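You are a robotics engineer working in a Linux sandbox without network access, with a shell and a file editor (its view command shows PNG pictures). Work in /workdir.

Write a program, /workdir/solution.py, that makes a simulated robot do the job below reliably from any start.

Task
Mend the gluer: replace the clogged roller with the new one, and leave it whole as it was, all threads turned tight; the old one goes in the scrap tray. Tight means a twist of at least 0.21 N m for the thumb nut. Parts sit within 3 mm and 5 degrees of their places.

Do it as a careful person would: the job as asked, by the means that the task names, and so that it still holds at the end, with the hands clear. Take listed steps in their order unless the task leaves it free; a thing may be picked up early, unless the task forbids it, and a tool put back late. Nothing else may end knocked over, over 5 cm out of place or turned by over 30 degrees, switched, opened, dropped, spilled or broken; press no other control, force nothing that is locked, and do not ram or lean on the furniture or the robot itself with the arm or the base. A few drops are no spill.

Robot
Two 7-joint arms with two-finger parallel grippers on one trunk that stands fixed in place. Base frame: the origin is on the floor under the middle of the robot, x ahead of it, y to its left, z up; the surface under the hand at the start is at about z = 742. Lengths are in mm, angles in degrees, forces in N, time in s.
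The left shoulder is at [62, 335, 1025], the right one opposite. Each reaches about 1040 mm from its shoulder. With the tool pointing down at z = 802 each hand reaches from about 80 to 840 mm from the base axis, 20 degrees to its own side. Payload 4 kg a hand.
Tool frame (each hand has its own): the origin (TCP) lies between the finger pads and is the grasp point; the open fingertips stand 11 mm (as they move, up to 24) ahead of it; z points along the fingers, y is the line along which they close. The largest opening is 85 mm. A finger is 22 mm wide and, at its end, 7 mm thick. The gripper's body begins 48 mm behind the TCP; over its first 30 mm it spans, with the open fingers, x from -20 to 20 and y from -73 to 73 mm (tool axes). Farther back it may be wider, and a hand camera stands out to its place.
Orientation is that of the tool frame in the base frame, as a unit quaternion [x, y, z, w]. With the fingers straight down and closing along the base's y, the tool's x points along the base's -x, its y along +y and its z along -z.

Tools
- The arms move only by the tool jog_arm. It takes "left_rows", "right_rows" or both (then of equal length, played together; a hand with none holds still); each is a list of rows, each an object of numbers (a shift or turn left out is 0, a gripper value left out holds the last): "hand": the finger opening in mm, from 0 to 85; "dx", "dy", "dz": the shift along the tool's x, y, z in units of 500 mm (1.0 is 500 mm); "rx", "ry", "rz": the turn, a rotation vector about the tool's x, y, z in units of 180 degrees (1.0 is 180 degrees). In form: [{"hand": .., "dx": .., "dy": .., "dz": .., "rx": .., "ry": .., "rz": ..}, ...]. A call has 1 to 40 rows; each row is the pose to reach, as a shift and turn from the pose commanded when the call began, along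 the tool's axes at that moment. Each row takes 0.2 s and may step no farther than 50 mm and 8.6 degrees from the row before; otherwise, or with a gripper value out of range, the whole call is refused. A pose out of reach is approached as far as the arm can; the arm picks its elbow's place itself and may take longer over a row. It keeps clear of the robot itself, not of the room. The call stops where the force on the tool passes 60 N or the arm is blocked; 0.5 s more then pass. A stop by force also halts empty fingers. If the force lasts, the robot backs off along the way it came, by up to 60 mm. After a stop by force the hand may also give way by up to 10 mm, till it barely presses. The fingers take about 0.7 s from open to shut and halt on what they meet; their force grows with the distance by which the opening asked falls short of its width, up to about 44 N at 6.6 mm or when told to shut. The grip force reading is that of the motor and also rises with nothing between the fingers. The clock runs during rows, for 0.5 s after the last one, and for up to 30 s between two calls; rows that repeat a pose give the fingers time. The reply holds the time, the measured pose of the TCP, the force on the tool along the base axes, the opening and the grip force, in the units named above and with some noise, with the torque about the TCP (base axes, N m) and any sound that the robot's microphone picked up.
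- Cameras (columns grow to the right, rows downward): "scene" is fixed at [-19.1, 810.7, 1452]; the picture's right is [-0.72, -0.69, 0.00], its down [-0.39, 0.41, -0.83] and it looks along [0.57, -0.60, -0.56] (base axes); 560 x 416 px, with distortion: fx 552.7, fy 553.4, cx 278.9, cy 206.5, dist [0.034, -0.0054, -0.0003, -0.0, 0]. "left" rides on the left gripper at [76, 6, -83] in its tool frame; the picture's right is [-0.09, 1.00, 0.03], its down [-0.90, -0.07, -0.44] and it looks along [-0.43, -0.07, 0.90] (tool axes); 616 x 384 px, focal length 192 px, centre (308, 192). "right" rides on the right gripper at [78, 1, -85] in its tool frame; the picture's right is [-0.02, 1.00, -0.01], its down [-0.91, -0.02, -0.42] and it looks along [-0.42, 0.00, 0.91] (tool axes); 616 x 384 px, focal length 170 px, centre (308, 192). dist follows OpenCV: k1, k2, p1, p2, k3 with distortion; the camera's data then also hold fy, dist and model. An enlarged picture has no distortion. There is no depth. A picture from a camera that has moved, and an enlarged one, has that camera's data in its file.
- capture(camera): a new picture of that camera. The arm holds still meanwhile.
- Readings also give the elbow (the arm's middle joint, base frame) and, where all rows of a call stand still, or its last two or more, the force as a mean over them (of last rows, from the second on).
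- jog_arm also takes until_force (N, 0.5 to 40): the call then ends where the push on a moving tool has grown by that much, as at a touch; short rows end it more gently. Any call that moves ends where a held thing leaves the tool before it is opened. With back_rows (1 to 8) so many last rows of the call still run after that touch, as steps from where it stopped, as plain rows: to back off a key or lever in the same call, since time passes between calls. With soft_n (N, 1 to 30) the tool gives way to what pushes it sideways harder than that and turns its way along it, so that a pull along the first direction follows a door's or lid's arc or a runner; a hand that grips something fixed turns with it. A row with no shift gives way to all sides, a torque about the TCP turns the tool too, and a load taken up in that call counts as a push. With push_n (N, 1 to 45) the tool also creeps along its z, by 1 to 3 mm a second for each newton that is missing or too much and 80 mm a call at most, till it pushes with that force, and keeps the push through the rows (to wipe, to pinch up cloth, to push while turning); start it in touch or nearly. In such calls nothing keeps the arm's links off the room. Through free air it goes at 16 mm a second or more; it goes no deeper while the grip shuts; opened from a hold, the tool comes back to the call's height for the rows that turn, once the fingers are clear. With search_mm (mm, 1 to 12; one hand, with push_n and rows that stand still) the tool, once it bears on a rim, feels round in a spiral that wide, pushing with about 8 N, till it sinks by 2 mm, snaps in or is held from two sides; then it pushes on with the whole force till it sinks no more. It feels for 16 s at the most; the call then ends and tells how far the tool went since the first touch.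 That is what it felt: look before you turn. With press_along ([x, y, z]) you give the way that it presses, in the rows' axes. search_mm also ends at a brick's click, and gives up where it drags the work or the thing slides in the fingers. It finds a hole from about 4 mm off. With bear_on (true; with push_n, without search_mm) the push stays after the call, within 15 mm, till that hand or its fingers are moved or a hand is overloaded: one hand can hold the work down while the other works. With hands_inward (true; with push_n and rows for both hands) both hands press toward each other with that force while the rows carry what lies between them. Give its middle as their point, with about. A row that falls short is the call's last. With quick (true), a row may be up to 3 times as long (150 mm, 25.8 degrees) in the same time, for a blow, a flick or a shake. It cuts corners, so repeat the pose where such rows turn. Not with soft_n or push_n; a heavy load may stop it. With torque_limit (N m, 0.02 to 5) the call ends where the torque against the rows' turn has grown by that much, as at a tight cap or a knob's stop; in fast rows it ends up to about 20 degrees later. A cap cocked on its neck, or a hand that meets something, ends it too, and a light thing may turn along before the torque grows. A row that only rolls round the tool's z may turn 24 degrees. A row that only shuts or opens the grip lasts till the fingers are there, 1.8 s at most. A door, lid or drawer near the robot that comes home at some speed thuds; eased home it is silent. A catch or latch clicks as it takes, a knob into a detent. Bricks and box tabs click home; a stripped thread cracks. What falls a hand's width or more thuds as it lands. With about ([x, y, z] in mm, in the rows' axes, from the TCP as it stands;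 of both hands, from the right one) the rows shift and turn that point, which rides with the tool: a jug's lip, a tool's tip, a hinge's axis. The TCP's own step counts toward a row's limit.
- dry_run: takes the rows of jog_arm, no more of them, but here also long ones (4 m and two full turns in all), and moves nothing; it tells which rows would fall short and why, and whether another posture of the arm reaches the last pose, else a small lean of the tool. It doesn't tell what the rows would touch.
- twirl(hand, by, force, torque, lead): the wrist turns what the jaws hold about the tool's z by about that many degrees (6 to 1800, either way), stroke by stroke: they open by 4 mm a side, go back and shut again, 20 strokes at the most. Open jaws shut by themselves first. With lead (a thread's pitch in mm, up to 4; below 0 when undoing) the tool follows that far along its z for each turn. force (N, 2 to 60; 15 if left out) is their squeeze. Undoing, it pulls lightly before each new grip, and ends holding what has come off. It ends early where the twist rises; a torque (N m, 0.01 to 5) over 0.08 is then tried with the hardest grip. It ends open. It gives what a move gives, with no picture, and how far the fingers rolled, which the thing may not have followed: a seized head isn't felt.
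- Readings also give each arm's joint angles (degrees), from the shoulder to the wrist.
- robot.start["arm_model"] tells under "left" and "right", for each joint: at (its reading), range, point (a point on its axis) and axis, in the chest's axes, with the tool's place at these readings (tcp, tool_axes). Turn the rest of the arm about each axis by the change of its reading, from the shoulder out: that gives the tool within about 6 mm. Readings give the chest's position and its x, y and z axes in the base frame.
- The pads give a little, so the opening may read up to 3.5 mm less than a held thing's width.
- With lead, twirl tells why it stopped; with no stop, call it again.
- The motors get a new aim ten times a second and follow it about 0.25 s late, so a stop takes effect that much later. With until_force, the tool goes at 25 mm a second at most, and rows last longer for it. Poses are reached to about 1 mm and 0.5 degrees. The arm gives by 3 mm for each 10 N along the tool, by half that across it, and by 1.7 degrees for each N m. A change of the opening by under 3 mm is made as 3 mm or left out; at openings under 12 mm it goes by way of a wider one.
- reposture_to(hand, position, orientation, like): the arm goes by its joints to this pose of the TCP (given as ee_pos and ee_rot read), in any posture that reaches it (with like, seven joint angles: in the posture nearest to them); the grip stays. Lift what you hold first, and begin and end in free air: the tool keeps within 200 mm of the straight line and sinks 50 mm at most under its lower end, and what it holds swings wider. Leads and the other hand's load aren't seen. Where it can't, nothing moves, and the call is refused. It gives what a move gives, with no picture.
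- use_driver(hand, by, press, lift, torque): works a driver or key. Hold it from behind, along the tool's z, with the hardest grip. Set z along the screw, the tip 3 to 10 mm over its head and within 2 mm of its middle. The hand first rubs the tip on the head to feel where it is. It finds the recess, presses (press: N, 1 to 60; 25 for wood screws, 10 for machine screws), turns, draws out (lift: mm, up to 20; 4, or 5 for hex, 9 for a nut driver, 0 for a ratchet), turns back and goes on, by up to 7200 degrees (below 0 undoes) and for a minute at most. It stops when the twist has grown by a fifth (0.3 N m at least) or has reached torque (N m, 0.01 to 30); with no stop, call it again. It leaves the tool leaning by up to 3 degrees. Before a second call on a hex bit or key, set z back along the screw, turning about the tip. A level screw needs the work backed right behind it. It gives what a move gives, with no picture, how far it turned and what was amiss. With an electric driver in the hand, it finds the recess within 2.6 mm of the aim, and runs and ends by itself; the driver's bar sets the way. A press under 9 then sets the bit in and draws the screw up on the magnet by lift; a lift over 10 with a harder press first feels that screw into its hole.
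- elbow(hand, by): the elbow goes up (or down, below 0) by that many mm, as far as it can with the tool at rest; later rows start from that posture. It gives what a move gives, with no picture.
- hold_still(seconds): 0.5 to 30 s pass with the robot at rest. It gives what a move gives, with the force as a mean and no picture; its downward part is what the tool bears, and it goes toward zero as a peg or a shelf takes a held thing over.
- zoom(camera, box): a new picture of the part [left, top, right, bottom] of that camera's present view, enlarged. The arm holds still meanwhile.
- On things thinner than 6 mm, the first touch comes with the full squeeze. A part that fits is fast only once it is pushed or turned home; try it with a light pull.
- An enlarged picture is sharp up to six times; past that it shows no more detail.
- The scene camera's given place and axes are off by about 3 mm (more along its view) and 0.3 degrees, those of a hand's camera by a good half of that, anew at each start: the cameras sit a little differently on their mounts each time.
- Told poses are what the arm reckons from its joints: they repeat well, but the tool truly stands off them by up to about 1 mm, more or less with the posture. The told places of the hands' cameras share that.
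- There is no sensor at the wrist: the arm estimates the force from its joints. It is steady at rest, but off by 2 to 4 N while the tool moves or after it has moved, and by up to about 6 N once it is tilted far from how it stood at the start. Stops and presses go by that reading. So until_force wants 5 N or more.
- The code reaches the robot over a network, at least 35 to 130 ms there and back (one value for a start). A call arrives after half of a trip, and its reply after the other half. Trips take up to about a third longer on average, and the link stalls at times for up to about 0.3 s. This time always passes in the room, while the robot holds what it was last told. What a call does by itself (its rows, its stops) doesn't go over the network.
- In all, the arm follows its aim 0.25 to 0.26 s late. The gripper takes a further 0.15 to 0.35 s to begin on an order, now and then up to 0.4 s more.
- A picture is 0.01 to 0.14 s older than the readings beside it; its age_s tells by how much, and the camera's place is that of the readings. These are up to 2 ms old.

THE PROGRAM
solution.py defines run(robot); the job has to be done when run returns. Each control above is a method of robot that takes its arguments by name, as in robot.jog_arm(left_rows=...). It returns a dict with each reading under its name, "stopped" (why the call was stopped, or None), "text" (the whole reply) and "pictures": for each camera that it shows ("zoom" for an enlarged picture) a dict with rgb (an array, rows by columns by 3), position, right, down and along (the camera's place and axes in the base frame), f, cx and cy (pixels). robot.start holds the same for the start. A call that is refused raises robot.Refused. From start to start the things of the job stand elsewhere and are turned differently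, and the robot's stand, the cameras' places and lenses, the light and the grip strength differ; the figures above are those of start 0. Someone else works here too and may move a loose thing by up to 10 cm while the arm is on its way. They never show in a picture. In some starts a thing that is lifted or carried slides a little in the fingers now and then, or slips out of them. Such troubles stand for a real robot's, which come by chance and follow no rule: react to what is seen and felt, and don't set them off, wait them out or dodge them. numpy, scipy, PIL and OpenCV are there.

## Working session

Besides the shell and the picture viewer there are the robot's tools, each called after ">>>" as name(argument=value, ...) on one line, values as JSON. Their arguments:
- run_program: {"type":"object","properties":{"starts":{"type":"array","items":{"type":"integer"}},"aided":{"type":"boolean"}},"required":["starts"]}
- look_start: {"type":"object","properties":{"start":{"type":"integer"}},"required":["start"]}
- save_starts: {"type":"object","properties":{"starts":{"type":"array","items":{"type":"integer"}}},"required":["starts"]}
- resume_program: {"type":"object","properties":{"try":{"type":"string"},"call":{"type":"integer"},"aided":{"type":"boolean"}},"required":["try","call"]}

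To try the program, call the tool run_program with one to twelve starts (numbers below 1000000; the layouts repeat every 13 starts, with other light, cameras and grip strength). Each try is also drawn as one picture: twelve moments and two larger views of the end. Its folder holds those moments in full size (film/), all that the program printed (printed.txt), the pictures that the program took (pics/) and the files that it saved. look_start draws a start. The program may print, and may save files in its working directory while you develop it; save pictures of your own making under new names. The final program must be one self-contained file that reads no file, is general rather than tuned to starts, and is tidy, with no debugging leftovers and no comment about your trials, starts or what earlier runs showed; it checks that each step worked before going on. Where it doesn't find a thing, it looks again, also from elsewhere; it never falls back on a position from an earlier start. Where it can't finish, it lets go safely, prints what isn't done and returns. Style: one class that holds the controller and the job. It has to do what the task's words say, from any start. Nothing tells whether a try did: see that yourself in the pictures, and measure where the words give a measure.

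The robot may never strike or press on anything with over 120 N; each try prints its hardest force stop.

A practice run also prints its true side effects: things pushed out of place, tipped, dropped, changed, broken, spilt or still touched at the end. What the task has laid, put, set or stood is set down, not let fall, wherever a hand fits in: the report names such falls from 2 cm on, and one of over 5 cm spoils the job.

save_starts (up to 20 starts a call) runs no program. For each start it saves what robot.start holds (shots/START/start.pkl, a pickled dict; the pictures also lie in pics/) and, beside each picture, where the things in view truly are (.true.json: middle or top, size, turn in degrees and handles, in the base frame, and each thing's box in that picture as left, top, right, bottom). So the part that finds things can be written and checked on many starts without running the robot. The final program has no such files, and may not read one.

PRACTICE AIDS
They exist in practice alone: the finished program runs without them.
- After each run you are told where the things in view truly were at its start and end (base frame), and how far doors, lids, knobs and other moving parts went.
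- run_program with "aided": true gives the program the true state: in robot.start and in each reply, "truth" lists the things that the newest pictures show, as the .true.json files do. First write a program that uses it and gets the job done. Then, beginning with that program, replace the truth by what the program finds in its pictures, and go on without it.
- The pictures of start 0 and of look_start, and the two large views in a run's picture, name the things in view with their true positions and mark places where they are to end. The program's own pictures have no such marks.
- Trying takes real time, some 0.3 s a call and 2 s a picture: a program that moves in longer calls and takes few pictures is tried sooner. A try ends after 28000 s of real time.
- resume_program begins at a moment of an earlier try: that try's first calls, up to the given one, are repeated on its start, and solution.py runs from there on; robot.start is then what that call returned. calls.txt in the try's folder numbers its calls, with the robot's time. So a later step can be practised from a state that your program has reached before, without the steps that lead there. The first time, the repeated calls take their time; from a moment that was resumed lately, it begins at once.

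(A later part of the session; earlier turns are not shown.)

View /workdir/v/a.png

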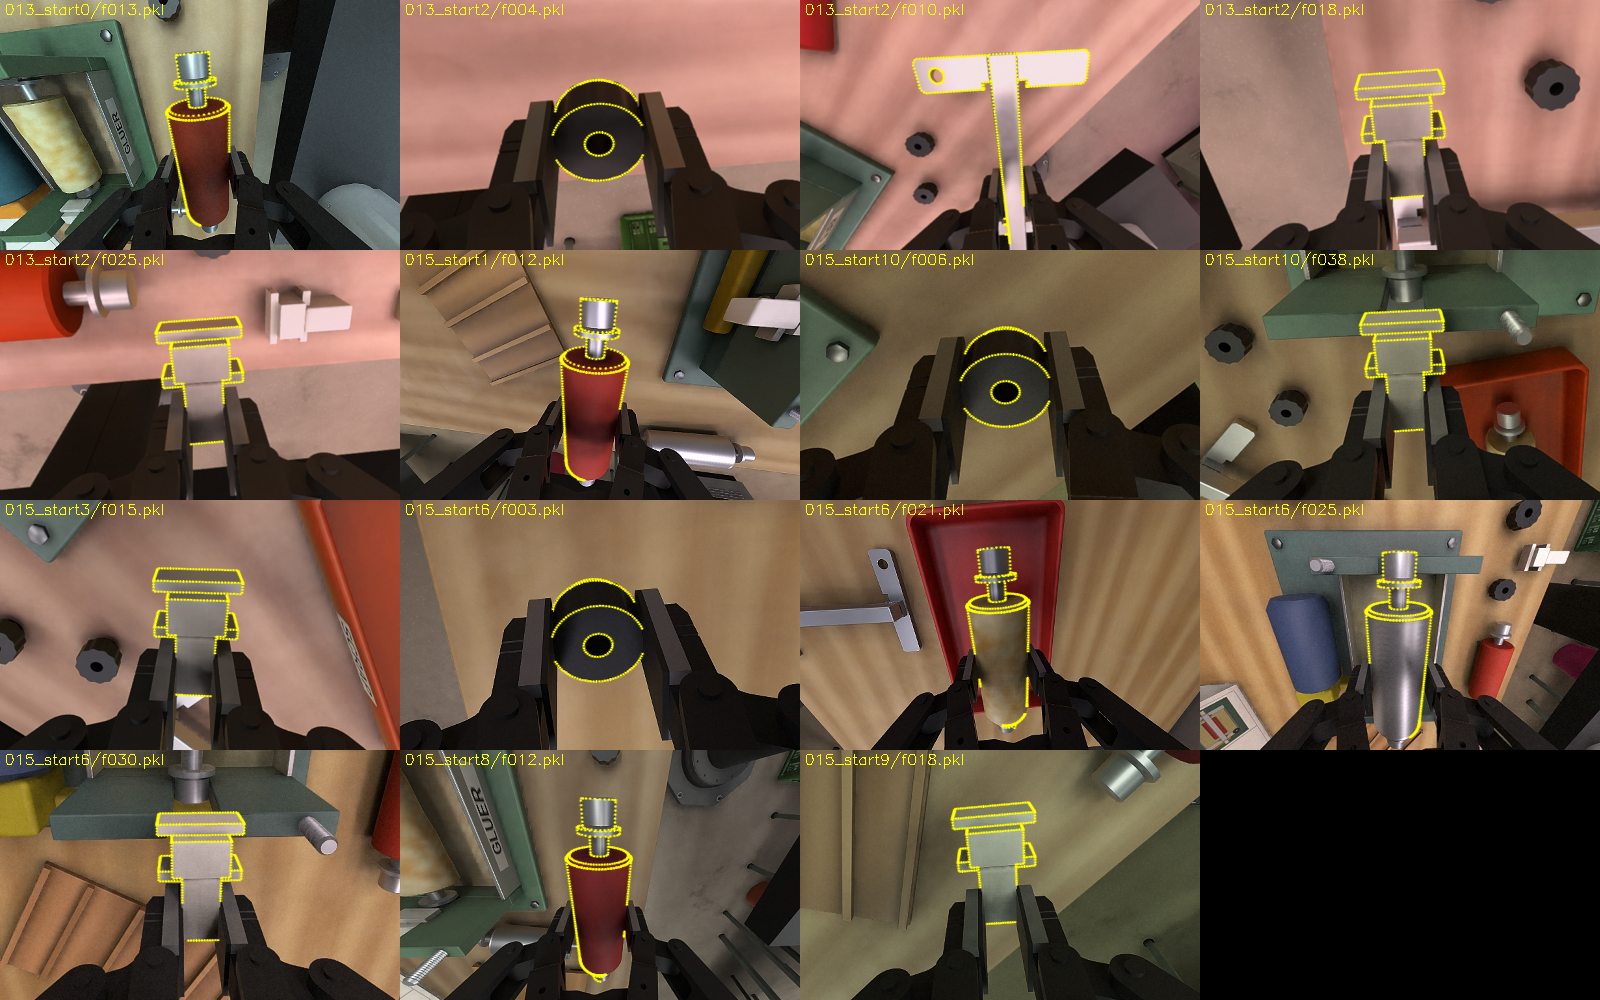

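```bash
cd /workdir && ls && wc -l src/*.py dev/*.py && cat mk.sh && cat src/10_geometry.py src/20_solids.py
```

```text
dev
mk.sh
pics
runs
shots
solution.py
src
start0
v
    95 src/10_geometry.py
   118 src/20_solids.py
   137 src/30_parts.py
   187 src/40_vision.py
   169 src/50_search.py
   172 src/60_arm.py
   174 src/70_look.py
    84 src/80_plan.py
   247 src/90_job.py
    70 dev/base.py
    50 dev/bundle.py
    10 dev/c1.py
    43 dev/c2.py
    33 dev/cal.py
    31 dev/col.py
    93 dev/debug.py
    26 dev/e1.py
    16 dev/e2.py
    20 dev/e3.py
    75 dev/e4.py
    67 dev/e5.py
    19 dev/e6.py
    35 dev/e7.py
    12 dev/ed.py
    44 dev/lib.py
    15 dev/m.py
    57 dev/pmodel.py
    12 dev/t1.py
    12 dev/t2.py
    14 dev/t3.py
    17 dev/t4.py
    15 dev/t5.py
    18 dev/t6.py
    14 dev/t7.py
    22 dev/t8.py
    19 dev/top.py
    19 dev/x1.py
     2 dev/x2.py
  2263 total
#!/bin/sh
# mk.sh [final]: builds solution.py
cd /workdir
if [ "$1" = final ]; then cat src/*.py > solution.py; else cat src/*.py dev/debug.py $1 > solution.py; fi
python -c "import ast;ast.parse(open('solution.py').read())" && wc -l solution.py
"""Mends the bench gluer: takes it apart, swaps the clogged roller for the new one and builds it up again.

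Things are found by fitting solid models to the edges and colours in the pictures. Lengths are in mm, angles in
degrees, and a pose is a 4 x 4 matrix in the base frame.
"""
from functools import lru_cache
from itertools import product
from types import SimpleNamespace as Record

import cv2
import numpy as np
from scipy import ndimage
from scipy.spatial import KDTree
from scipy.spatial.transform import Rotation


# ---------------------------------------------------------------------------------------------------------- poses

DOWN = np.diag([1.0, -1.0, -1.0, 1.0])


def shift(x=0.0, y=0.0, z=0.0):
    pose = np.eye(4)
    pose[:3, 3] = x, y, z
    return pose


def turn(x=0.0, y=0.0, z=0.0):
    """The pose that turns by this rotation vector."""
    pose = np.eye(4)
    pose[:3, :3] = cv2.Rodrigues(np.radians([x, y, z]))[0]
    return pose


def stretch(x, y, z):
    return np.diag([x, y, z, 1.0])


def turn_about(point, vector):
    return shift(*point) @ turn(*vector) @ shift(*-np.asarray(point))


def rotation_of(pose):
    return Rotation.from_matrix(pose[:3, :3]).as_rotvec(degrees=True)


def inverse(pose):
    return np.linalg.inv(pose)


def apply(pose, points):
    return np.asarray(points, float) @ pose[:3, :3].T + pose[:3, 3]


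def unit(vectors):
    return vectors / np.maximum(np.linalg.norm(vectors, axis=-1, keepdims=True), 1e-12)


def length(vector):
    return float(np.linalg.norm(vector))


def wrap(angle, period=360.0):
    return (angle + period / 2) % period - period / 2


def heading(vector):
    return float(np.degrees(np.arctan2(vector[1], vector[0])))


def swing(start, end):
    """The shortest rotation vector that takes one direction into another."""
    axis = np.cross(start, end)
    return unit(axis) * np.degrees(np.arctan2(length(axis), np.dot(start, end)))


def level_frame(pose):
    """The upright frame with a pose's origin and heading."""
    return shift(*pose[:3, 3]) @ turn(z=heading(pose[:3, 0]))


def raised(pose, height):
    return shift(z=height) @ pose


def lean_and_yaw(tool):
    """Splits a tool's orientation into its lean from straight down and the heading of its x axis."""
    lean = swing(DOWN[:3, 2], tool[:3, 2])
    return lean, heading((turn(*-lean) @ tool)[:3, 0])


def tool_pose(position, yaw, lean=(0.0, 0.0, 0.0)):
    return shift(*position) @ turn(*lean) @ turn(z=yaw) @ DOWN


# --------------------------------------------------------------------------------------------------- solid models

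GREEN, BLUE, ORANGE, RED, BLACK, GREY, PLAIN = range(7)


def loft(lower, upper, colour, fillet=0.0):
    """The convex solid between two polygons with equally many corners."""
    lower, upper = np.asarray(lower, float), np.asarray(upper, float)
    count = len(lower)
    after = np.roll(np.arange(count), -1)
    faces = [np.array([lower[i], lower[j], upper[j], upper[i]]) for i, j in enumerate(after)] + [lower, upper]
    corners = np.vstack([lower, upper])
    normals = unit(np.array([np.cross(face, np.roll(face, -1, axis=0)).sum(0) for face in faces]))
    middles = np.array([face.mean(0) for face in faces])
    normals *= np.sign(((middles - corners.mean(0)) * normals).sum(1))[:, None]
    edges = []
    for i, j in enumerate(after):
        edges += [(lower[i], lower[j], i, count), (upper[i], upper[j], i, count + 1), (lower[j], upper[j], i, j)]
    return Record(faces=faces, normals=normals, offsets=(normals * middles).sum(1), edges=edges, corners=corners,
                  colour=colour, fillet=fillet)


def ring(axis, level, polygon):
    return np.insert(np.asarray(polygon, float), axis, level, axis=1)


def prism(axis, span, polygon, colour, fillet=0.0):
    return loft(ring(axis, span[0], polygon), ring(axis, span[1], polygon), colour, fillet)


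def box(x, y, z, colour, fillet=0.0):
    return prism(2, z, [(x[0], y[0]), (x[1], y[0]), (x[1], y[1]), (x[0], y[1])], colour, fillet)


def circle(radius, sides):
    angles = np.arange(sides) * 2 * np.pi / sides
    return radius * np.column_stack([np.cos(angles), np.sin(angles)])


def turned(axis, span, radii, colour, centre=(0.0, 0.0), sides=32):
    """A cylinder (one radius) or a cone (two)."""
    ends = [ring(axis, level, circle(radius, sides) + centre) for level, radius in zip(span, np.resize(radii, 2))]
    return loft(*ends, colour)


def inside(solids, points, margin=0.0):
    within = np.zeros(len(points), bool)
    for solid in solids:
        within |= (points @ solid.normals.T < solid.offsets + margin).all(1)
    return within


def edge_samples(solids, spacing):
    """Rows of point, tangent, the two faces' normals and fillet along all edges that are not flush or buried."""
    rows = []
    for solid in solids:
        for start, end, first, second in solid.edges:
            count = max(1, round(length(end - start) / spacing))
            rest = np.r_[unit(end - start), solid.normals[first], solid.normals[second], solid.fillet]
            points = start + np.outer((np.arange(count) + 0.5) / count, end - start)
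            rows.append(np.hstack([points, np.tile(rest, (count, 1))]))
    rows = np.vstack(rows)
    point, first, second = rows[:, :3], rows[:, 6:9], rows[:, 9:12]
    cosine = (first * second).sum(1, keepdims=True)
    flush = np.zeros(len(rows), bool)
    for one, other in ((first, second), (second, first)):
        beyond = point + 0.2 * unit(other - cosine * one)
        flush |= inside(solids, beyond - 0.03 * one) & ~inside(solids, beyond + 0.03 * one)
    return rows[~flush | (cosine[:, 0] > 0.8)]


def face_samples(solids, spacing):
    """Rows of point, normal and colour, spread over the faces that have a telling colour."""
    random = np.random.default_rng(0)
    rows = [np.empty((0, 7))]
    for solid in solids:
        for face, normal in zip(solid.faces if solid.colour != PLAIN else [], solid.normals):
            area = length(np.cross(face, np.roll(face, -1, axis=0)).sum(0)) / 2
            count = int(area / spacing ** 2 + random.random())
            a, b = random.uniform(0.08, 0.92, (2, count, 1))
            p, q, r, s = face[np.arange(4) * len(face) // 4]
            points = (1 - b) * ((1 - a) * p + a * q) + b * ((1 - a) * s + a * r)
            rows.append(np.hstack([points, np.tile(np.r_[normal, solid.colour], (count, 1))]))
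    return np.vstack(rows)


def placed(solids, pose):
    return [loft(*(apply(pose, end) for end in solid.faces[-2:]), solid.colour, solid.fillet) for solid in solids]


def make_shape(solids, spacing, scale=1.0):
    solids = placed(solids, stretch(scale, scale, scale))
    return Record(solids=solids, edges=edge_samples(solids, spacing), faces=face_samples(solids, 3 * spacing),
                  corners=np.vstack([solid.corners for solid in solids]))


def apart(shape, first, second):
    """How far two poses of a shape differ, be it turned in a way that leaves it the same."""
    return KDTree(apply(first, shape.corners)).query(apply(second, shape.corners))[0].max()


def first_hit(bodies, eye, points):
    """The share of the way from the eye to each point that is clear of the bodies, each a pair of shape and pose."""
    clear = np.ones(len(points), np.float32)
    for shape, pose in bodies:
        back = inverse(pose)
        origin = apply(back, eye)
        rays = (apply(back, points) - origin).astype(np.float32)
        for solid in shape.solids:
            slope = rays @ solid.normals.T.astype(np.float32)
            slope[slope == 0] = 1e-9
            crossing = (solid.offsets - 0.15 - solid.normals @ origin).astype(np.float32) / slope
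            enter = np.where(slope < 0, crossing, 0).max(1, initial=0)
            leave = np.where(slope > 0, crossing, 1).min(1, initial=1)
            clear = np.where(enter < np.minimum(leave, clear), enter, clear)
    return clear
```

```bash
cd /workdir && cat src/30_parts.py src/40_vision.py
```

```text
# ------------------------------------------------------------------------------------- the gluer, at nominal size
# Its frame: x along the rollers, y toward the motor, z up from the bench under the middle of the rollers.

WALL_X, WALL_TOP, STRAP_TOP, BRIDGE_TOP = 76.5, 100.5, 108.2, 131.6
STUD_Y, STUD_TOP, PITCH, THREAD = 45.3, 121.3, 1.25, 8.0
ROLLER_RADIUS, NUT_HEIGHT = 20.7, 19.0
TRAY_FLOOR, TRAY_RIM = 4.0, 35.0


def frame_solids():
    solids = [box((-113.2, 113.2), (-80.2, 141.7), (0, 10.9), GREEN, 1.5),
              box((-70.9, 70.9), (-54.2, 54.2), (10.9, 15), PLAIN),
              turned(0, (-64, 40.6), 30, BLUE, (103.9, 43.8)),
              turned(0, (40.6, 47.3), (30, 23.4), BLUE, (103.9, 43.8)),
              box((-96.2, -66.2), (80.7, 129.3), (10.9, 63.3), ORANGE, 3),
              box((-96.6, -82.8), (-18.8, 80.7), (10.9, 34.1), ORANGE, 3)]
    cheek = np.array([(9.9, 37.9), (58.5, 37.9), (58.5, WALL_TOP), (12.85, WALL_TOP), (9.9, 97.55)])
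    for side in (1, -1):
        wall, stud = (side * 70.9, side * 82.15), (side * WALL_X, side * STUD_Y)
        solids += [box(wall, (-58.5, 58.5), (10.9, 37.9), GREEN, 0.7),
                   prism(0, wall, cheek, GREEN, 0.7),
                   prism(0, wall, cheek * [-1, 1], GREEN, 0.7),
                   turned(2, (WALL_TOP, STUD_TOP - 0.9), 3.72, PLAIN, stud, 16),
                   turned(2, (STUD_TOP - 0.9, STUD_TOP), (3.72, 2.82), PLAIN, stud, 16),
                   box((-70.9, 70.9), (side * 54.2, side * 57.1), (10.9, 43.6), PLAIN)]
    return solids


def roller_solids(colour):
    solids = [turned(0, (-50.2, 50.2), ROLLER_RADIUS, colour, sides=40)]
    for side in (1, -1):
        solids += [turned(0, (side * 50.2, side * 52.05), (ROLLER_RADIUS, 18.85), colour, sides=40),
                   turned(0, (side * 52.05, side * 65.2), 5.66, PLAIN, sides=16),
                   turned(0, (side * 65.2, side * 68.0), 12.6, PLAIN, sides=28),
                   turned(0, (side * 68.0, side * 82.3), 9.4, GREY, sides=24)]
    return solids


def spacer_solids():
    """The block that slides in a wall's slot, its two flanges, and the tab that points outward along x."""
    return [box((-6.35, 6.35), (-9.35, 9.35), (-12.35, 12.35), GREY, 0.5),
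            box((-10.2, -6.35), (-14.1, 14.1), (-6.7, 6.7), GREY, 0.3),
            box((6.35, 10.2), (-14.1, 14.1), (-6.7, 6.7), GREY, 0.3),
            box((6.35, 30.9), (-6.55, 6.55), (-12.35, 12.35), GREY, 1.2)]


def bridge_solids():
    solids = [box((-84.3, 84.3), (-7.45, 7.45), (14.1, 31.1), GREY, 1.5)]
    strap = np.array([(66.2, 16.1), (86.9, 16.1), (86.9, 55.9), (84.4, 58.4), (68.7, 58.4), (66.2, 55.9)])
    for side in (1, -1):
        solids += [box((side * 71.1, side * 84.3), (-7.45, 7.45), (7.7, 14.1), GREY, 0.7),
                   box((side * 70.9, side * 86.9), (-16.1, 16.1), (0, 7.7), GREY),
                   prism(2, (0, 7.7), strap * [side, 1], GREY),
                   prism(2, (0, 7.7), strap * [side, -1], GREY),
                   turned(2, (-0.05, 7.75), 4.7, PLAIN, (side * WALL_X, side * STUD_Y), 24)]
    return solids


def nut_solids():
    top = NUT_HEIGHT / 2
    return [turned(2, (-top, -3.4), 10.1, BLACK, sides=24),
            turned(2, (-3.4, top), 13.2, BLACK, sides=50),
            turned(2, (-top - 0.05, top + 0.05), 4.05, PLAIN)]


def tray_shape(size=(230, 125)):
    """The scrap tray, about the middle of its foot."""
    x, y = np.divide(size, 2)
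    solids = [box((-x, x), (-y, y), (0, TRAY_FLOOR), RED)]
    for side in (1, -1):
        solids += [box((side * (x - 6), side * x), (-y, y), (0, TRAY_RIM), RED),
                   box((-x, x), (side * (y - 6), side * y), (0, TRAY_RIM), RED)]
    return make_shape(solids, 4.0)


def fingertip(opening):
    """How far the fingertips stand ahead of the TCP."""
    return np.sqrt(57.15 ** 2 - (opening / 2 - 5.3) ** 2) - 33.0


def hand_solids(opening):
    """The gripper in its tool frame, a little oversize."""
    tip, inner = fingertip(opening), opening / 2 - 0.7
    finger = np.array([(inner, tip + 1), (inner + 9.5, tip + 1), (inner + 17, tip - 10), (inner + 17, tip - 40),
                       (inner, tip - 40)])
    links = np.array([(inner, tip - 37), (inner + 23, tip - 33), (inner + 43, -55), (2, -62), (2, -52)])
    solids = [box((-38, 38), (-50, 50), (-150, -72), PLAIN), box((-21, 21), (-30, 30), (-80, -50), PLAIN)]
    for side in (1, -1):
        solids += [prism(0, (-12.5, 12.5), finger * [side, 1], PLAIN), prism(0, (-20, 20), links * [side, 1], PLAIN)]
    return solids


@lru_cache
def hand_points(opening, eye):
    """Points on the gripper, its camera and the wrist, in the tool frame."""
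    camera = placed([box((-26, 26), (-26, 26), (-45, 10), PLAIN)], shift(*eye))
    wrist = box((-50, 90), (-50, 50), (-260, -150), PLAIN)
    return np.vstack([edge_samples(hand_solids(opening) + camera, 8), edge_samples([wrist], 25)])[:, :3]


def make_parts(scale):
    """The gluer's parts by name, at this size.

    Each has its seat in the gluer's frame, how far above that it first meets its guides (entry), the turns that leave
    it the same (twins), the ways to lie on the bench (rests) and the tool poses to hold it by, with a price each.
    """
    def kind(solids, spacing, width, holds, twins, rests, leans=(0, 12, -12, 24, -24)):
        grips = [(shift(x * scale, 0, z * scale) @ turn(z=yaw) @ turn(y=lean) @ DOWN
                  @ shift(z=depth * scale - fingertip(width * scale)), price)
                 for (x, z, depth, yaw, price), lean in product(holds, leans)]
        return dict(shape=make_shape(solids, spacing, scale), width=width * scale, grips=grips, twins=twins,
                    rests=[shift(z=height * scale) @ pose for height, pose in rests])

    def roller(colour):
        return kind(roller_solids(colour), 2.0, 2 * ROLLER_RADIUS, [(0, 0, 12, 0, 0), (0, 0, 7, 0, 8)],
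                    [turn(z=a) @ turn(x=b) for a in (0, 180) for b in range(0, 360, 15)], [(ROLLER_RADIUS, turn())])

    nut = kind(nut_solids(), 1.0, 26.3, [(0, 3, 7, 0, 0)], [turn(z=a) for a in range(0, 360, 30)],
               [(NUT_HEIGHT / 2, turn())], leans=(0,))
    spacer = kind(spacer_solids(), 1.0, 13.1, [(26, 0, 6.5, 180, 0), (26, 0, 6.5, 0, 40)], [turn(), turn(x=180)],
                  [(12.35, turn())])
    bridge = kind(bridge_solids(), 2.0, 14.9, [(0, 22.6, 8.5, 0, 0)], [turn(), turn(z=180)], [(0, turn())])
    nut_level = STRAP_TOP + NUT_HEIGHT / 2
    table = [("clogged roller", roller(PLAIN), (0, 0, 47.3), 0, WALL_TOP + 12.6),
             ("new roller", roller(GREY), (0, 0, 47.3), 0, WALL_TOP + 12.6),
             ("left spacer", spacer, (WALL_X, 0, 69.1), 180, WALL_TOP + 12.35),
             ("right spacer", spacer, (WALL_X, 0, 69.1), 0, WALL_TOP + 12.35),
             ("pressure roller", roller(RED), (0, 0, 90.6), 0, WALL_TOP + 12.6),
             ("bridge", bridge, (0, 0, WALL_TOP), 0, STUD_TOP),
             ("left nut", nut, (WALL_X, STUD_Y, nut_level), 180, STUD_TOP + NUT_HEIGHT / 2),
             ("right nut", nut, (WALL_X, STUD_Y, nut_level), 0, STUD_TOP + NUT_HEIGHT / 2)]
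    return {name: Record(name=name, seat=turn(z=yaw) @ shift(*np.multiply(place, scale)), pose=None, seated=False,
                         entry=(gate - place[2]) * scale, threaded=fields is nut, lost=True,
                         unevenness=(5, 0, 8) if name == "new roller" else (0.5, 0.3, 0.5), **fields)
            for name, fields, place, yaw, gate in table}


# ------------------------------------------------------------------------------------------ fitting to the edges

def camera_of(picture):
    axes = Rotation.from_matrix(np.column_stack([picture[key] for key in ("right", "down", "along")]))
    return shift(*picture["position"]) @ turn(*axes.as_rotvec(degrees=True))


def make_view(picture, tool=None, opening=None):
    """A picture with its camera; that of a hand also knows the tool's pose and the gripper that stands in its way."""
    camera, rgb = camera_of(picture), np.ascontiguousarray(picture["rgb"])
    return Record(rgb=rgb, smooth=cv2.GaussianBlur(rgb.astype(np.float32), (0, 0), 1.0), eye=camera[:3, 3],
                  axes=camera[:3, :3], f=picture["f"], centre=np.array([picture["cx"], picture["cy"]]) - 0.5,
                  size=np.array(rgb.shape[1::-1]), tool=tool,
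                  screens=[] if tool is None else [(Record(solids=hand_solids(opening)), tool)])


def moved(view, motion):
    return Record(**{**vars(view), "eye": apply(motion, view.eye), "axes": motion[:3, :3] @ view.axes})


def remounted(view, mount):
    """The view with its camera moved on the hand."""
    return moved(view, view.tool @ mount @ inverse(view.tool))


def project(view, points):
    """Pixels and depths of points."""
    local = (np.asarray(points) - view.eye) @ view.axes
    depth = np.maximum(local[..., 2], 1.0)
    return view.centre + view.f * local[..., :2] / depth[..., None], depth


def in_sight(view, points, bodies=()):
    pixels, _ = project(view, points)
    seen = ((pixels > 3) & (pixels < view.size - 4)).all(1)
    seen[seen] = first_hit([*bodies, *view.screens], view.eye, points[seen]) == 1
    return seen


def outline(shape, pose, view, others=()):
    """Points and tangents of the silhouettes and creases that the view shows of a shape."""
    point, tangent, first, second, fillet = np.split(shape.edges, [3, 6, 9, 12], axis=1)
    sight = unit(apply(inverse(pose), view.eye) - point)
    front = (first * sight).sum(1) > 0, (second * sight).sum(1) > 0
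    cosine = (first * second).sum(1, keepdims=True)
    silhouette = front[0] != front[1]
    keep = silhouette | (front[0] & (cosine[:, 0] < 0.8))
    keep[keep] = in_sight(view, apply(pose, point[keep]), [(shape, pose), *others])
    grazing = unit(np.cross(tangent, sight))
    grazing *= np.sign((grazing * (first + second)).sum(1, keepdims=True))
    outward = np.where(silhouette[:, None], grazing, unit(first + second))
    rounded = point + fillet * (outward - (first + second) / (1 + cosine))
    return apply(pose, rounded[keep]), tangent[keep] @ pose[:3, :3].T


def across(view, points, tangents):
    """Pixels, depths and the edges' normals in the picture."""
    pixels, depth = project(view, points)
    along = unit(project(view, points + 0.1 * tangents)[0] - pixels)
    return pixels, depth, along[:, ::-1] * [-1, 1]


def sample(image, pixels):
    x, y = np.moveaxis(pixels.astype(np.float32), -1, 0)
    return cv2.remap(image, x, y, cv2.INTER_LINEAR, borderMode=cv2.BORDER_REPLICATE)


def contrast(change, colour):
    """A change of colour over the brightness at that place; a change of hue counts more than one of shade."""
    third = np.full(3, 1 / 3, np.float32)
    return np.sqrt(6 * (change ** 2 @ third) - 5 * (change @ third) ** 2) / (colour @ third + 40)


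def edge_strength(contrasts):
    return contrasts ** 2 / (contrasts ** 2 + 0.06 ** 2)


def nearby_edges(view, pixels, normals, span):
    """The strongest edges along each normal within span pixels: their offsets, and strengths between 0 and 1."""
    steps = np.arange(-span - 2, span + 3)
    line = pixels[:, None] + steps[None, :, None] * normals[:, None]
    side = (normals[:, ::-1] * [1, -1])[:, None]
    profile = np.mean([sample(view.smooth, line + k * side) for k in (-3, -1.5, 0, 1.5, 3)], axis=0)
    slope = contrast(profile[:, 2:] - profile[:, :-2], np.zeros(3))
    left, middle, right = slope[:, :-2], slope[:, 1:-1], slope[:, 2:]
    offsets = steps[2:-2] + 0.5 * (right - left) / np.maximum(2 * middle - left - right, 1e-6)
    peaks = ((middle > left) & (middle >= right)) * contrast(profile[:, 3:-1] - profile[:, 1:-3], profile[:, 2:-2])
    best = np.argsort(-peaks, axis=1)[:, :4]
    return np.clip(np.take_along_axis(offsets, best, 1), -99, 99), edge_strength(np.take_along_axis(peaks, best, 1))


def edge_evidence(shape, pose, view, others, reach):
    """For the outline's points: the direction across the edge, and how far that way the picture has edges."""
    points, tangents = outline(shape, pose, view, others)
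    if len(points) < 8:
        return None
    pixels, depth, normals = across(view, points, tangents)
    grain = depth / view.f
    offsets, strength = nearby_edges(view, pixels, normals, int(np.clip(reach / np.median(grain), 4, 40)))
    slant = -((pixels - view.centre) * normals).sum(1) / view.f
    return Record(points=points, direction=np.column_stack([normals, slant]) @ view.axes.T,
                  offsets=offsets * grain[:, None], strength=strength, grain=grain)


def robust_step(evidence, jacobian, drift, spread, reach):
    """The change of the parameters that lays the outline on the edges; drift is what they have changed so far."""
    offsets, strength, grain = (np.concatenate([getattr(part, key) for part in evidence])
                                for key in ("offsets", "strength", "grain"))
    stiffness = np.diag(1 / np.maximum(spread, 1e-7) ** 2)
    trust = min(1.0, 40 * len(evidence) / len(grain)) / (0.1 ** 2 + (0.5 * grain) ** 2)
    step = np.zeros(len(spread))
    for width in np.geomspace(reach / 2, reach / 6, 6):
        misses = offsets - (jacobian @ step)[:, None]
        votes = strength * np.exp(-0.5 * (misses / np.maximum(width, 0.8 * grain)[:, None]) ** 2)
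        total = votes.sum(1)
        aim = (votes * offsets).sum(1) / np.maximum(total, 1e-12)
        weighted = jacobian.T * (trust * total / (total + 0.3))
        step = np.linalg.solve(weighted @ jacobian + stiffness, weighted @ aim - stiffness @ drift)
    misses = (offsets - (jacobian @ step)[:, None]) / np.maximum(0.5, 1.2 * grain)[:, None]
    return step, float((strength * np.exp(-0.5 * misses ** 2)).max(1).mean())


def leverage(evidence, frame):
    """How the outline moves across its edges as it shifts along and turns about the frame's axes, and as it grows."""
    points, direction = apply(inverse(frame), evidence.points), evidence.direction @ frame[:3, :3]
    return np.column_stack([direction, np.radians(np.cross(points, direction)), (points * direction).sum(1)])


def motion_of(change):
    return shift(*change[:3]) @ turn(*change[3:6])


def narrowing(reach):
    return [*np.geomspace(reach, 1.5, 2 + int(1.5 * np.log2(reach))), 1.2]


def fit(shape, pose, views, spread, reach, others=(), frame=None):
    """Refines a pose that is good to about reach. Returns it with the share of the outline that lies on edges.

    spread tells how far the shape may shift along and turn about the axes of the frame.
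    """
    frame = level_frame(pose) if frame is None else frame
    drift, support = np.zeros(6), 0.0
    for span in narrowing(reach):
        evidence = [part for part in (edge_evidence(shape, pose, view, others, span) for view in views) if part]
        if not evidence:
            return pose, 0.0
        jacobian = np.vstack([leverage(part, frame)[:, :6] for part in evidence])
        step, support = robust_step(evidence, jacobian, drift, spread, span)
        pose = frame @ motion_of(step) @ inverse(frame) @ pose
        frame, drift = frame @ motion_of(step), drift + step
    return pose, support


def calibrate(shape, others, pose, scale, views, reach, mount=None, known=False):
    """Finds an upright shape's pose and scale from views all round it; others are the bodies that sit on it.

    If the views are a hand's and its camera's mount is given, that is refined too; if the pose and scale are known
    already, it is nearly all that changes. Returns all three and the support.
    """
    spread = np.r_[[1, 1, 0, 0, 0, 0.2, 0] if known else [20, 20, 20, 0, 0, 10, 0.1],
                   np.repeat([2.0, 0.25], 3) * (mount is not None), [2.0 if mount is None else 0.25] * 3 * len(views)]
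    drift, support = np.zeros(len(spread)), 0.0
    for span in [reach, *narrowing(reach)]:
        sized = pose @ stretch(scale, scale, scale)
        evidence, blocks = [], []
        for index, view in enumerate(views):
            slack = slice(13 + 3 * index, 16 + 3 * index)
            view = moved(view if mount is None else remounted(view, mount), shift(*drift[slack]))
            part = edge_evidence(shape, sized, view, [(other, sized @ seat) for other, seat in others], span)
            if part:
                block = np.zeros((len(part.points), len(spread)))
                block[:, :7], block[:, slack] = leverage(part, pose), -part.direction
                if mount is not None:
                    bracket = shift(*apply(inverse(view.tool), view.eye))
                    block[:, 7:13] = -leverage(part, view.tool @ bracket)[:, :6]
                evidence.append(part)
                blocks.append(block)
        if not evidence:
            return pose, scale, mount, 0.0
        step, support = robust_step(evidence, np.vstack(blocks), drift, spread, span)
        pose, scale, drift = pose @ motion_of(step), scale * (1 + step[6]), drift + step
        if mount is not None:
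            mount = bracket @ motion_of(step[7:]) @ inverse(bracket) @ mount
    return pose, scale, mount, support
```

```bash
cd /workdir && cat src/50_search.py src/60_arm.py
```

```text
# ------------------------------------------------------------------------------------------------------ searching

# The mean and scatter of each colour's tint: log red over green, log blue over green, log brightness over the bench's.
TINTS = {GREEN: ((-0.12, -0.16, -0.55), (0.09, 0.10, 0.40)),
         BLUE: ((-0.22, 0.17, -0.70), (0.14, 0.13, 0.40)),
         ORANGE: ((0.17, -1.00, -0.20), (0.14, 0.35, 0.40)),
         RED: ((0.85, -0.20, -0.45), (0.20, 0.30, 0.50)),
         BLACK: ((0.02, -0.02, -1.10), (0.08, 0.10, 0.35)),
         GREY: ((0.03, -0.02, -0.05), (0.07, 0.09, 0.40))}
HEADINGS = 8


def grid_around(centre, radius, pitch):
    """A square of points in the horizontal plane through the centre, indexed by x and y."""
    steps = np.arange(-radius, radius + pitch / 2, pitch)
    return np.stack(np.meshgrid(steps, steps, 0.0, indexing="ij"), axis=-1)[:, :, 0] + centre


def fill_hull(image, pixels, value):
    cv2.fillConvexPoly(image, cv2.convexHull(np.clip(pixels, -3e4, 3e4).round().astype(np.int32)), value)


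def uncovered(view, bodies=()):
    """The mask of the pixels that show neither the gripper nor any of these bodies."""
    mask = np.ones(view.rgb.shape[:2], np.float32)
    for shape, pose in (*view.screens, *bodies):
        for solid in shape.solids:
            pixels, depth = project(view, apply(pose, solid.corners))
            if depth.max() > 1:
                fill_hull(mask, pixels, 0)
    return cv2.erode(mask, None, borderValue=0)


def read_colours(view, bench, known=()):
    """Gives the view its cues: how surely each pixel has each colour. Most of the bench's points are bare wood."""
    logs = np.log(view.smooth + 10)
    tint = np.dstack([logs[..., 0] - logs[..., 1], logs[..., 2] - logs[..., 1], logs.mean(2)])
    view.open, view.unknown = uncovered(view), uncovered(view, known)
    pixels, _ = project(view, bench)
    wood = sample(tint, pixels)[sample(view.unknown, pixels) == 1]
    wood = wood if len(wood) > 50 else tint[view.open == 1]
    mean, scatter = np.median(wood, axis=0), np.diag([0.04, 0.06, 0.25]) ** 2
    for _ in range(5):
        near = ((wood - mean) @ np.linalg.inv(scatter) * (wood - mean)).sum(1)
        core = wood[near <= max(8, np.percentile(near, 20))]
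        mean, scatter = core.mean(0), np.cov(core.T) + np.diag([0.015, 0.02, 0.2]) ** 2
    oddness = ((tint - mean) @ np.linalg.inv(scatter) * (tint - mean)).sum(2).astype(np.float32)
    view.wood = view.unknown * (cv2.medianBlur(oddness, 3) < 4.5 ** 2)
    tint[..., 0], tint[..., 2] = np.minimum(tint[..., 0], 1), tint[..., 2] - mean[2]
    odds = {colour: np.exp(-0.5 * (((tint - np.float32(usual)) / np.float32(spread)) ** 2).sum(2))
            for colour, (usual, spread) in TINTS.items()}
    total = sum(odds.values()) + 6 * np.exp(-0.3 * oddness) + 0.03
    view.cues = {colour: odds[colour] / total for colour in odds}
    return view


def search_cues(view, colours, radius, known):
    """How far each pixel stands out in lying within radius of a level edge of each heading, and in each colour.

    The edges of known bodies don't count.
    """
    image = cv2.GaussianBlur(view.rgb.astype(np.float32), (0, 0), max(0.7, radius / 3))
    right, down = (cv2.Sobel(image, -1, *order, scale=max(1, radius / 3) / 4) for order in ((1, 0), (0, 1)))
    unexplained = np.ones(image.shape[:2], np.uint8)
    for shape, pose in known:
        points, tangents = outline(shape, pose, view, known)
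        strokes = project(view, np.stack([points - tangents, points + tangents], axis=1))[0]
        cv2.polylines(unexplained, list(strokes.round().astype(np.int32)), False, 0, int(1.5 * radius + 1))
    rays = (np.dstack(np.indices(image.shape[:2])[::-1]) - view.centre) / view.f
    cues = []
    for direction in circle(1, 2 * HEADINGS)[:HEADINGS] @ view.axes[:2]:
        x, y = np.split(unit(direction[:2] - rays * direction[2]).astype(np.float32), 2, axis=2)
        excess = contrast(right * y - down * x, image) - 1.5 * contrast(right * x + down * y, image)
        near = ndimage.maximum_filter(edge_strength(excess.clip(0)) * unexplained, 2 * int(radius) + 1)
        cues.append(near - cv2.GaussianBlur(near, (0, 0), 5 * radius))
    for colour in colours:
        cues.append(view.cues[colour] * (1 - 0.8 * ndimage.uniform_filter(view.cues[colour], int(30 * radius))))
    return np.dstack(cues)


def mean_at(views, images, points):
    """What the images, one for each view, show on average at a grid of points."""
    total, weight = 0.0, 0.15 * len(views)
    for view, image in zip(views, images):
        pixels, _ = project(view, points)
        seen = sample(view.open, pixels)[..., None]
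        total, weight = total + seen * np.atleast_3d(sample(image, pixels)), weight + seen
    return total / weight


def red_oblong(views, centre, radius):
    """The pose and size of the largest unknown red patch at the level of the tray's rim, round a point."""
    grid = grid_around(centre + (0, 0, TRAY_RIM), radius, 2.0)
    red = mean_at(views, [view.cues[RED] * view.unknown for view in views], grid) > 0.5
    patches = cv2.findContours(red.astype(np.uint8), cv2.RETR_EXTERNAL, cv2.CHAIN_APPROX_SIMPLE)[0]
    if not patches:
        return shift(*centre), (0, 0)
    corners = grid[0, 0, :2] + 2.0 * cv2.boxPoints(cv2.minAreaRect(max(patches, key=cv2.contourArea)))[:, ::-1]
    short, long = sorted(corners[[0, 2]] - corners[1], key=length)
    return shift(*corners.mean(0), centre[2]) @ turn(z=heading(long)), (length(long) - 4, length(short) - 4)


def bench_edge(views, frame, known):
    """The y of the bench's front edge, in a frame that stands square on it: the first long sharp edge in most views."""
    strip, sharpness = grid_around((0, -400, 0), 300, 2.0), []
    for view in views:
        pixels, _ = project(view, apply(frame, strip))
        image = cv2.blur(sample(view.smooth, pixels), (1, 50))
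        seen = cv2.erode(sample(uncovered(view, known), pixels), np.ones((50, 9)))
        change = ndimage.correlate1d(image, [0.4, 0, 0, -1, 0, 0, 0, 1, 0, 0, -0.4], axis=1)
        sharpness.append((seen * contrast(change, image)).sum(0) / (seen.sum(0) + 20))
    sharpness = np.median(sharpness, axis=0)
    return strip[0, np.flatnonzero(sharpness >= min(0.075, sharpness.max() / 2))[-1], 1]


def thinned(rows, count):
    return rows[np.linspace(0, len(rows) - 1, min(count, len(rows))).astype(int)]


def search(shape, tilts, views, centre, radius, pitch, count, known=()):
    """The likeliest poses of a shape that lies round a point, on the bench or on known bodies, in any of the tilts.

    They are those where the views show its edges and its colours, as it looks from above.
    """
    extent = np.linalg.norm(shape.corners, axis=1).max()
    colours, margin = sorted(set(shape.faces[:, 6].astype(int))), int(extent / pitch) + 2
    grid, zenith = grid_around(centre, radius + margin * pitch, pitch), np.array([0, 0, 3e4])
    relief = (1 - first_hit(known, centre + zenith, grid.reshape(-1, 3))) * zenith[2]
    relief = ndimage.minimum_filter(relief.reshape(grid.shape[:2]), 3).ravel()
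    images = [search_cues(view, colours, pitch * view.f / length(view.eye - centre), known) for view in views]
    volume = np.stack([np.moveaxis(mean_at(views, images, grid + (0, 0, level)), 2, 0)
                       for level in np.arange(0, relief.max() + 2 * extent + pitch, pitch)], axis=1).copy()
    strides = np.array([len(grid), 1, len(grid) ** 2])
    cells = np.arange(len(grid) ** 2).reshape(grid.shape[:2])[margin:-margin, margin:-margin]
    overhead = Record(eye=zenith, axes=DOWN[:3, :3], f=1.0, centre=np.full(2, 9), size=np.full(2, 18), screens=[])

    def share(points, channels, origins):
        offsets = channels * volume[0].size + np.round(points / pitch).astype(int) @ strides
        return sum(volume.take(origins + offset, mode="clip") for offset in offsets) / len(offsets)

    found = []
    for tilt in tilts:
        edges, tangents = (thinned(rows, 70) for rows in outline(shape, tilt, overhead))
        faces = apply(tilt, shape.faces[:, :3])
        on_top = (shape.faces[:, 3:6] @ tilt[2, :3] > 0.3) & in_sight(overhead, faces, [(shape, tilt)])
        patches = [thinned(faces[on_top & (shape.faces[:, 6] == colour)], 25) for colour in colours]
        feet = apply(tilt, shape.corners)
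        feet = np.vstack([thinned(feet, 40), feet[feet[:, 2].argmin()]])
        best = np.zeros((3, *cells.shape))
        for yaw in np.linspace(0, 360, 4 * int(0.7 * extent / pitch + 1), endpoint=False):
            spin = turn(z=yaw)
            heights = np.max([relief.take(cells + np.round(foot[:2] / pitch).astype(int) @ strides[:2]) - foot[2]
                              for foot in apply(spin, feet)], axis=0)
            origins = cells + np.round(heights / pitch).astype(int) * strides[2]
            bins = np.round((np.degrees(np.arctan2(tangents[:, 1], tangents[:, 0])) + yaw) / 180 * HEADINGS)
            scores = share(apply(spin, edges), bins.astype(int) % HEADINGS, origins).clip(0) ** 2
            for channel, patch in enumerate(patches, HEADINGS):
                scores *= 0.2 + (share(apply(spin, patch), channel, origins) if len(patch) else 0)
            best = np.where(scores > best[0], [scores, heights, np.full_like(scores, yaw)], best)
        peaks = best[0] == ndimage.maximum_filter(best[0], 13)
        for score, height, yaw, cell in sorted(zip(*best[:, peaks], cells[peaks]))[-count:]:
            found.append((score, shift(*grid.reshape(-1, 3)[cell]) @ shift(z=height) @ turn(z=yaw) @ tilt))
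    poses = []
    for _, pose in sorted(found, key=lambda row: -row[0])[:20 * count]:
        if len(poses) < count and all(apart(shape, pose, other) > 2.5 * pitch for other in poses):
            poses.append(pose)
    return poses


# -------------------------------------------------------------------------------------------------------- the job

BENCH_LEVEL = 742.0
HOVER = 50.0
SWEEP = 119.0
TIGHT = 0.21
TWIST_LIMIT = 1.5 * TIGHT
SEEN = 0.45
MAP_PITCH = 5.0
STACK = ["left spacer", "right spacer", "pressure roller", "bridge", "left nut", "right nut"]


class GluerMender:
    """The controller and the job. One arm works at a time; a step that goes wrong raises RuntimeError."""

    def __init__(self, robot):
        self.robot = robot
        self.state = dict(robot.start)
        self.arms = [self.describe_arm("left", 1), self.describe_arm("right", -1)]
        self.held = None
        self.gluer = Record(shape=None, pose=shift(550, 0, BENCH_LEVEL), scale=1.05, lost=True)
        self.tray = Record(shape=tray_shape(), pose=None, lost=True)
        self.parts = {}
        self.overviews, self.grid, self.bare = [], None, None

    # ------------------------------------------------------------------------------------------------ the arms

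    def describe_arm(self, side, sign):
        model, picture, tool = self.state["arm_model"][side], self.state["pictures"][side], self.told_pose(side)
        shoulder, elbow, wrist = np.array(model["point"], float)[[1, 3, 5]]
        return Record(side=side, sign=sign, tool=tool, camera=inverse(tool) @ camera_of(picture), mount=np.eye(4),
                      lens=moved(make_view(picture), inverse(tool)), calibrated=False, at_rest=False, steady=True,
                      shoulder=self.state["chest position"] + shoulder @ np.array(self.state["chest axes"]),
                      upper=length(elbow - shoulder), fore=length(wrist - elbow), hand=length(model["tcp"] - wrist))

    def call(self, control, **arguments):
        try:
            self.state.update(getattr(self.robot, control)(**arguments))
        except self.robot.Refused as refusal:
            raise RuntimeError(f"{control} was refused: {refusal}") from refusal
        return self.state["stopped"]

    def reading(self, name):
        return np.array(self.state[f"{self.arm.side}_{name}"], float)

    def told_pose(self, side):
        rotation = Rotation.from_quat(self.state[f"{side}_ee_rot"])
        return shift(*self.state[f"{side}_ee_pos"]) @ turn(*rotation.as_rotvec(degrees=True))

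    def tool(self):
        return self.arm.tool

    @staticmethod
    def span(arm, tool):
        """From the shoulder to the wrist."""
        return tool[:3, 3] - arm.hand * tool[:3, 2] - arm.shoulder

    def roll(self, arm, tool):
        return wrap(heading(tool[:3, 0]) - heading(self.span(arm, tool)))

    def strain(self, arm, tool):
        """How awkward a tool pose is for an arm; infinite where it is beyond the arm."""
        span, roll = self.span(arm, tool), abs(self.roll(arm, tool))
        reach, lean = length(span), np.degrees(np.arccos(np.clip(-tool[2, 2], -1, 1)))
        spare = arm.upper + arm.fore - reach
        if spare < 8 or reach < 290 or roll > 155 or lean > 40:
            return np.inf
        return lean + 0.5 * max(0, 45 - spare) + 0.03 * roll + 0.4 * max(0, roll - 115)

    def within_reach(self, tool):
        """The pose, drawn toward the shoulder as far as the arm needs."""
        span = self.span(self.arm, tool)
        room = np.sqrt((self.arm.upper + self.arm.fore - 7) ** 2 - span[2] ** 2)
        return shift(*span[:2] * min(0, room / length(span[:2]) - 1)) @ tool

    def jog(self, steps, opening=None, **options):
        """Plays rows of shift and rotation vector in the tool's axes. Returns why it stopped, if it did."""
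        rows = [dict(zip(("dx", "dy", "dz", "rx", "ry", "rz"), (step / np.repeat([500, 180], 3)).tolist()),
                     **({} if opening is None else {"hand": float(opening)})) for step in steps]
        stopped = self.call("jog_arm", **{f"{self.arm.side}_rows": rows}, **options)
        self.arm.tool, self.arm.at_rest, self.arm.steady = self.told_pose(self.arm.side), False, not np.any(steps)
        if self.held:
            part = self.held
            part.pose = self.tool() @ part.in_hand
            if self.reading("grip_width") < 0.75 * part.width - 2:
                self.held, part.lost = None, True
                raise RuntimeError(f"the {part.name} slipped out of the fingers")
        return stopped

    def follow(self, path, **options):
        """Moves the tool along poses, of which the first is the present one."""
        for first in range(0, len(path) - 1, 20):
            steps = [inverse(path[first]) @ pose for pose in path[first + 1:first + 21]]
            stopped = self.jog([np.r_[step[:3, 3], rotation_of(step)] for step in steps], **options)
            if stopped:
                return stopped
        return None

    def glide(self, goal, stride=45.0, **options):
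        """Moves the tool in a straight line, rolling it the way round that the wrist allows."""
        start, wrist = self.tool(), -self.arm.sign * self.reading("joint angles")[6]
        ends = []
        for pose, roll in ((start, wrist + wrap(self.roll(self.arm, start) - wrist)),
                           (goal, self.roll(self.arm, goal))):
            lean, yaw = lean_and_yaw(pose)
            unwound = heading(self.span(self.arm, pose)) + roll
            ends.append(np.r_[pose[:3, 3], unwound + wrap(yaw - unwound), lean])
        way = ends[1] - ends[0]
        count = 1 + int(max(length(way[:3]) / stride, (abs(way[3]) + length(way[4:])) / 8.4))
        return self.follow([tool_pose(at[:3], at[3], at[4:]) for at in np.linspace(*ends, count + 1)], **options)

    def is_at(self, goal, within):
        miss = inverse(goal) @ self.tool()
        return max(length(miss[:3, 3]), length(rotation_of(miss))) < within

    def move(self, goal, **options):
        """Moves the tool through free air, to within a few mm."""
        for _ in range(3):
            if self.is_at(goal, 4):
                return
            stopped = self.glide(goal, **options)
            if stopped:
                raise RuntimeError(f"the {self.arm.side} arm was {stopped}")
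        if not self.is_at(goal, 8):
            raise RuntimeError(f"the {self.arm.side} arm falls short")

    def settle(self, goal, within=0.35):
        """Brings the tool right onto a nearby pose. The arm passes over tiny steps, so each try takes a run-up."""
        self.pause()
        for _ in range(3):
            if not self.is_at(goal, within):
                self.follow([self.tool(), raised(goal, 2.5) @ turn(z=1.5), *[goal] * 4])

    def pause(self):
        """Waits for the arm to stand quite still."""
        if not self.arm.steady:
            self.jog([np.zeros(6)])

    def set_opening(self, opening):
        self.jog([np.zeros(6)], opening)

    def travel(self, goal, **options):
        """Goes up, across and down, with the fingers and their load just clear of what lies on the way."""
        start, level = self.tool(), self.gluer.pose[2, 3] + (160 if self.gluer.lost else 50)
        way = np.linspace(start[:2, 3], goal[:2, 3], 20)
        load = apply(self.held.in_hand, self.held.shape.corners) if self.held else np.zeros((1, 3))
        for shape, pose in self.bodies(self.held):
            corners = apply(pose, shape.corners)
            near = np.linalg.norm(corners[:, None, :2] - way, axis=2).min(1) < 150
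            level = corners[near, 2].max(initial=level)
        hang = max(25, *(-(load @ pose[2, :3]).min() for pose in (start, goal)))
        for pose in (start, goal):
            self.move(self.within_reach(raised(pose, max(0, level + 18 + hang - pose[2, 3]))), **options)
        self.move(goal, **options)

    def rest(self, arm):
        """Takes an arm out to its side, clear of the work and of the other arm."""
        if not arm.at_rest:
            self.arm = arm
            self.travel(tool_pose(arm.shoulder + (280, arm.sign * 230, 70), arm.sign * 80))
            arm.at_rest = True

    def use(self, arm):
        for other in self.arms:
            if other is not arm:
                self.rest(other)
        self.arm = arm

    def use_nearest(self, point):
        self.use(min(self.arms, key=lambda arm: length(point[:2] - arm.shoulder[:2])))
```

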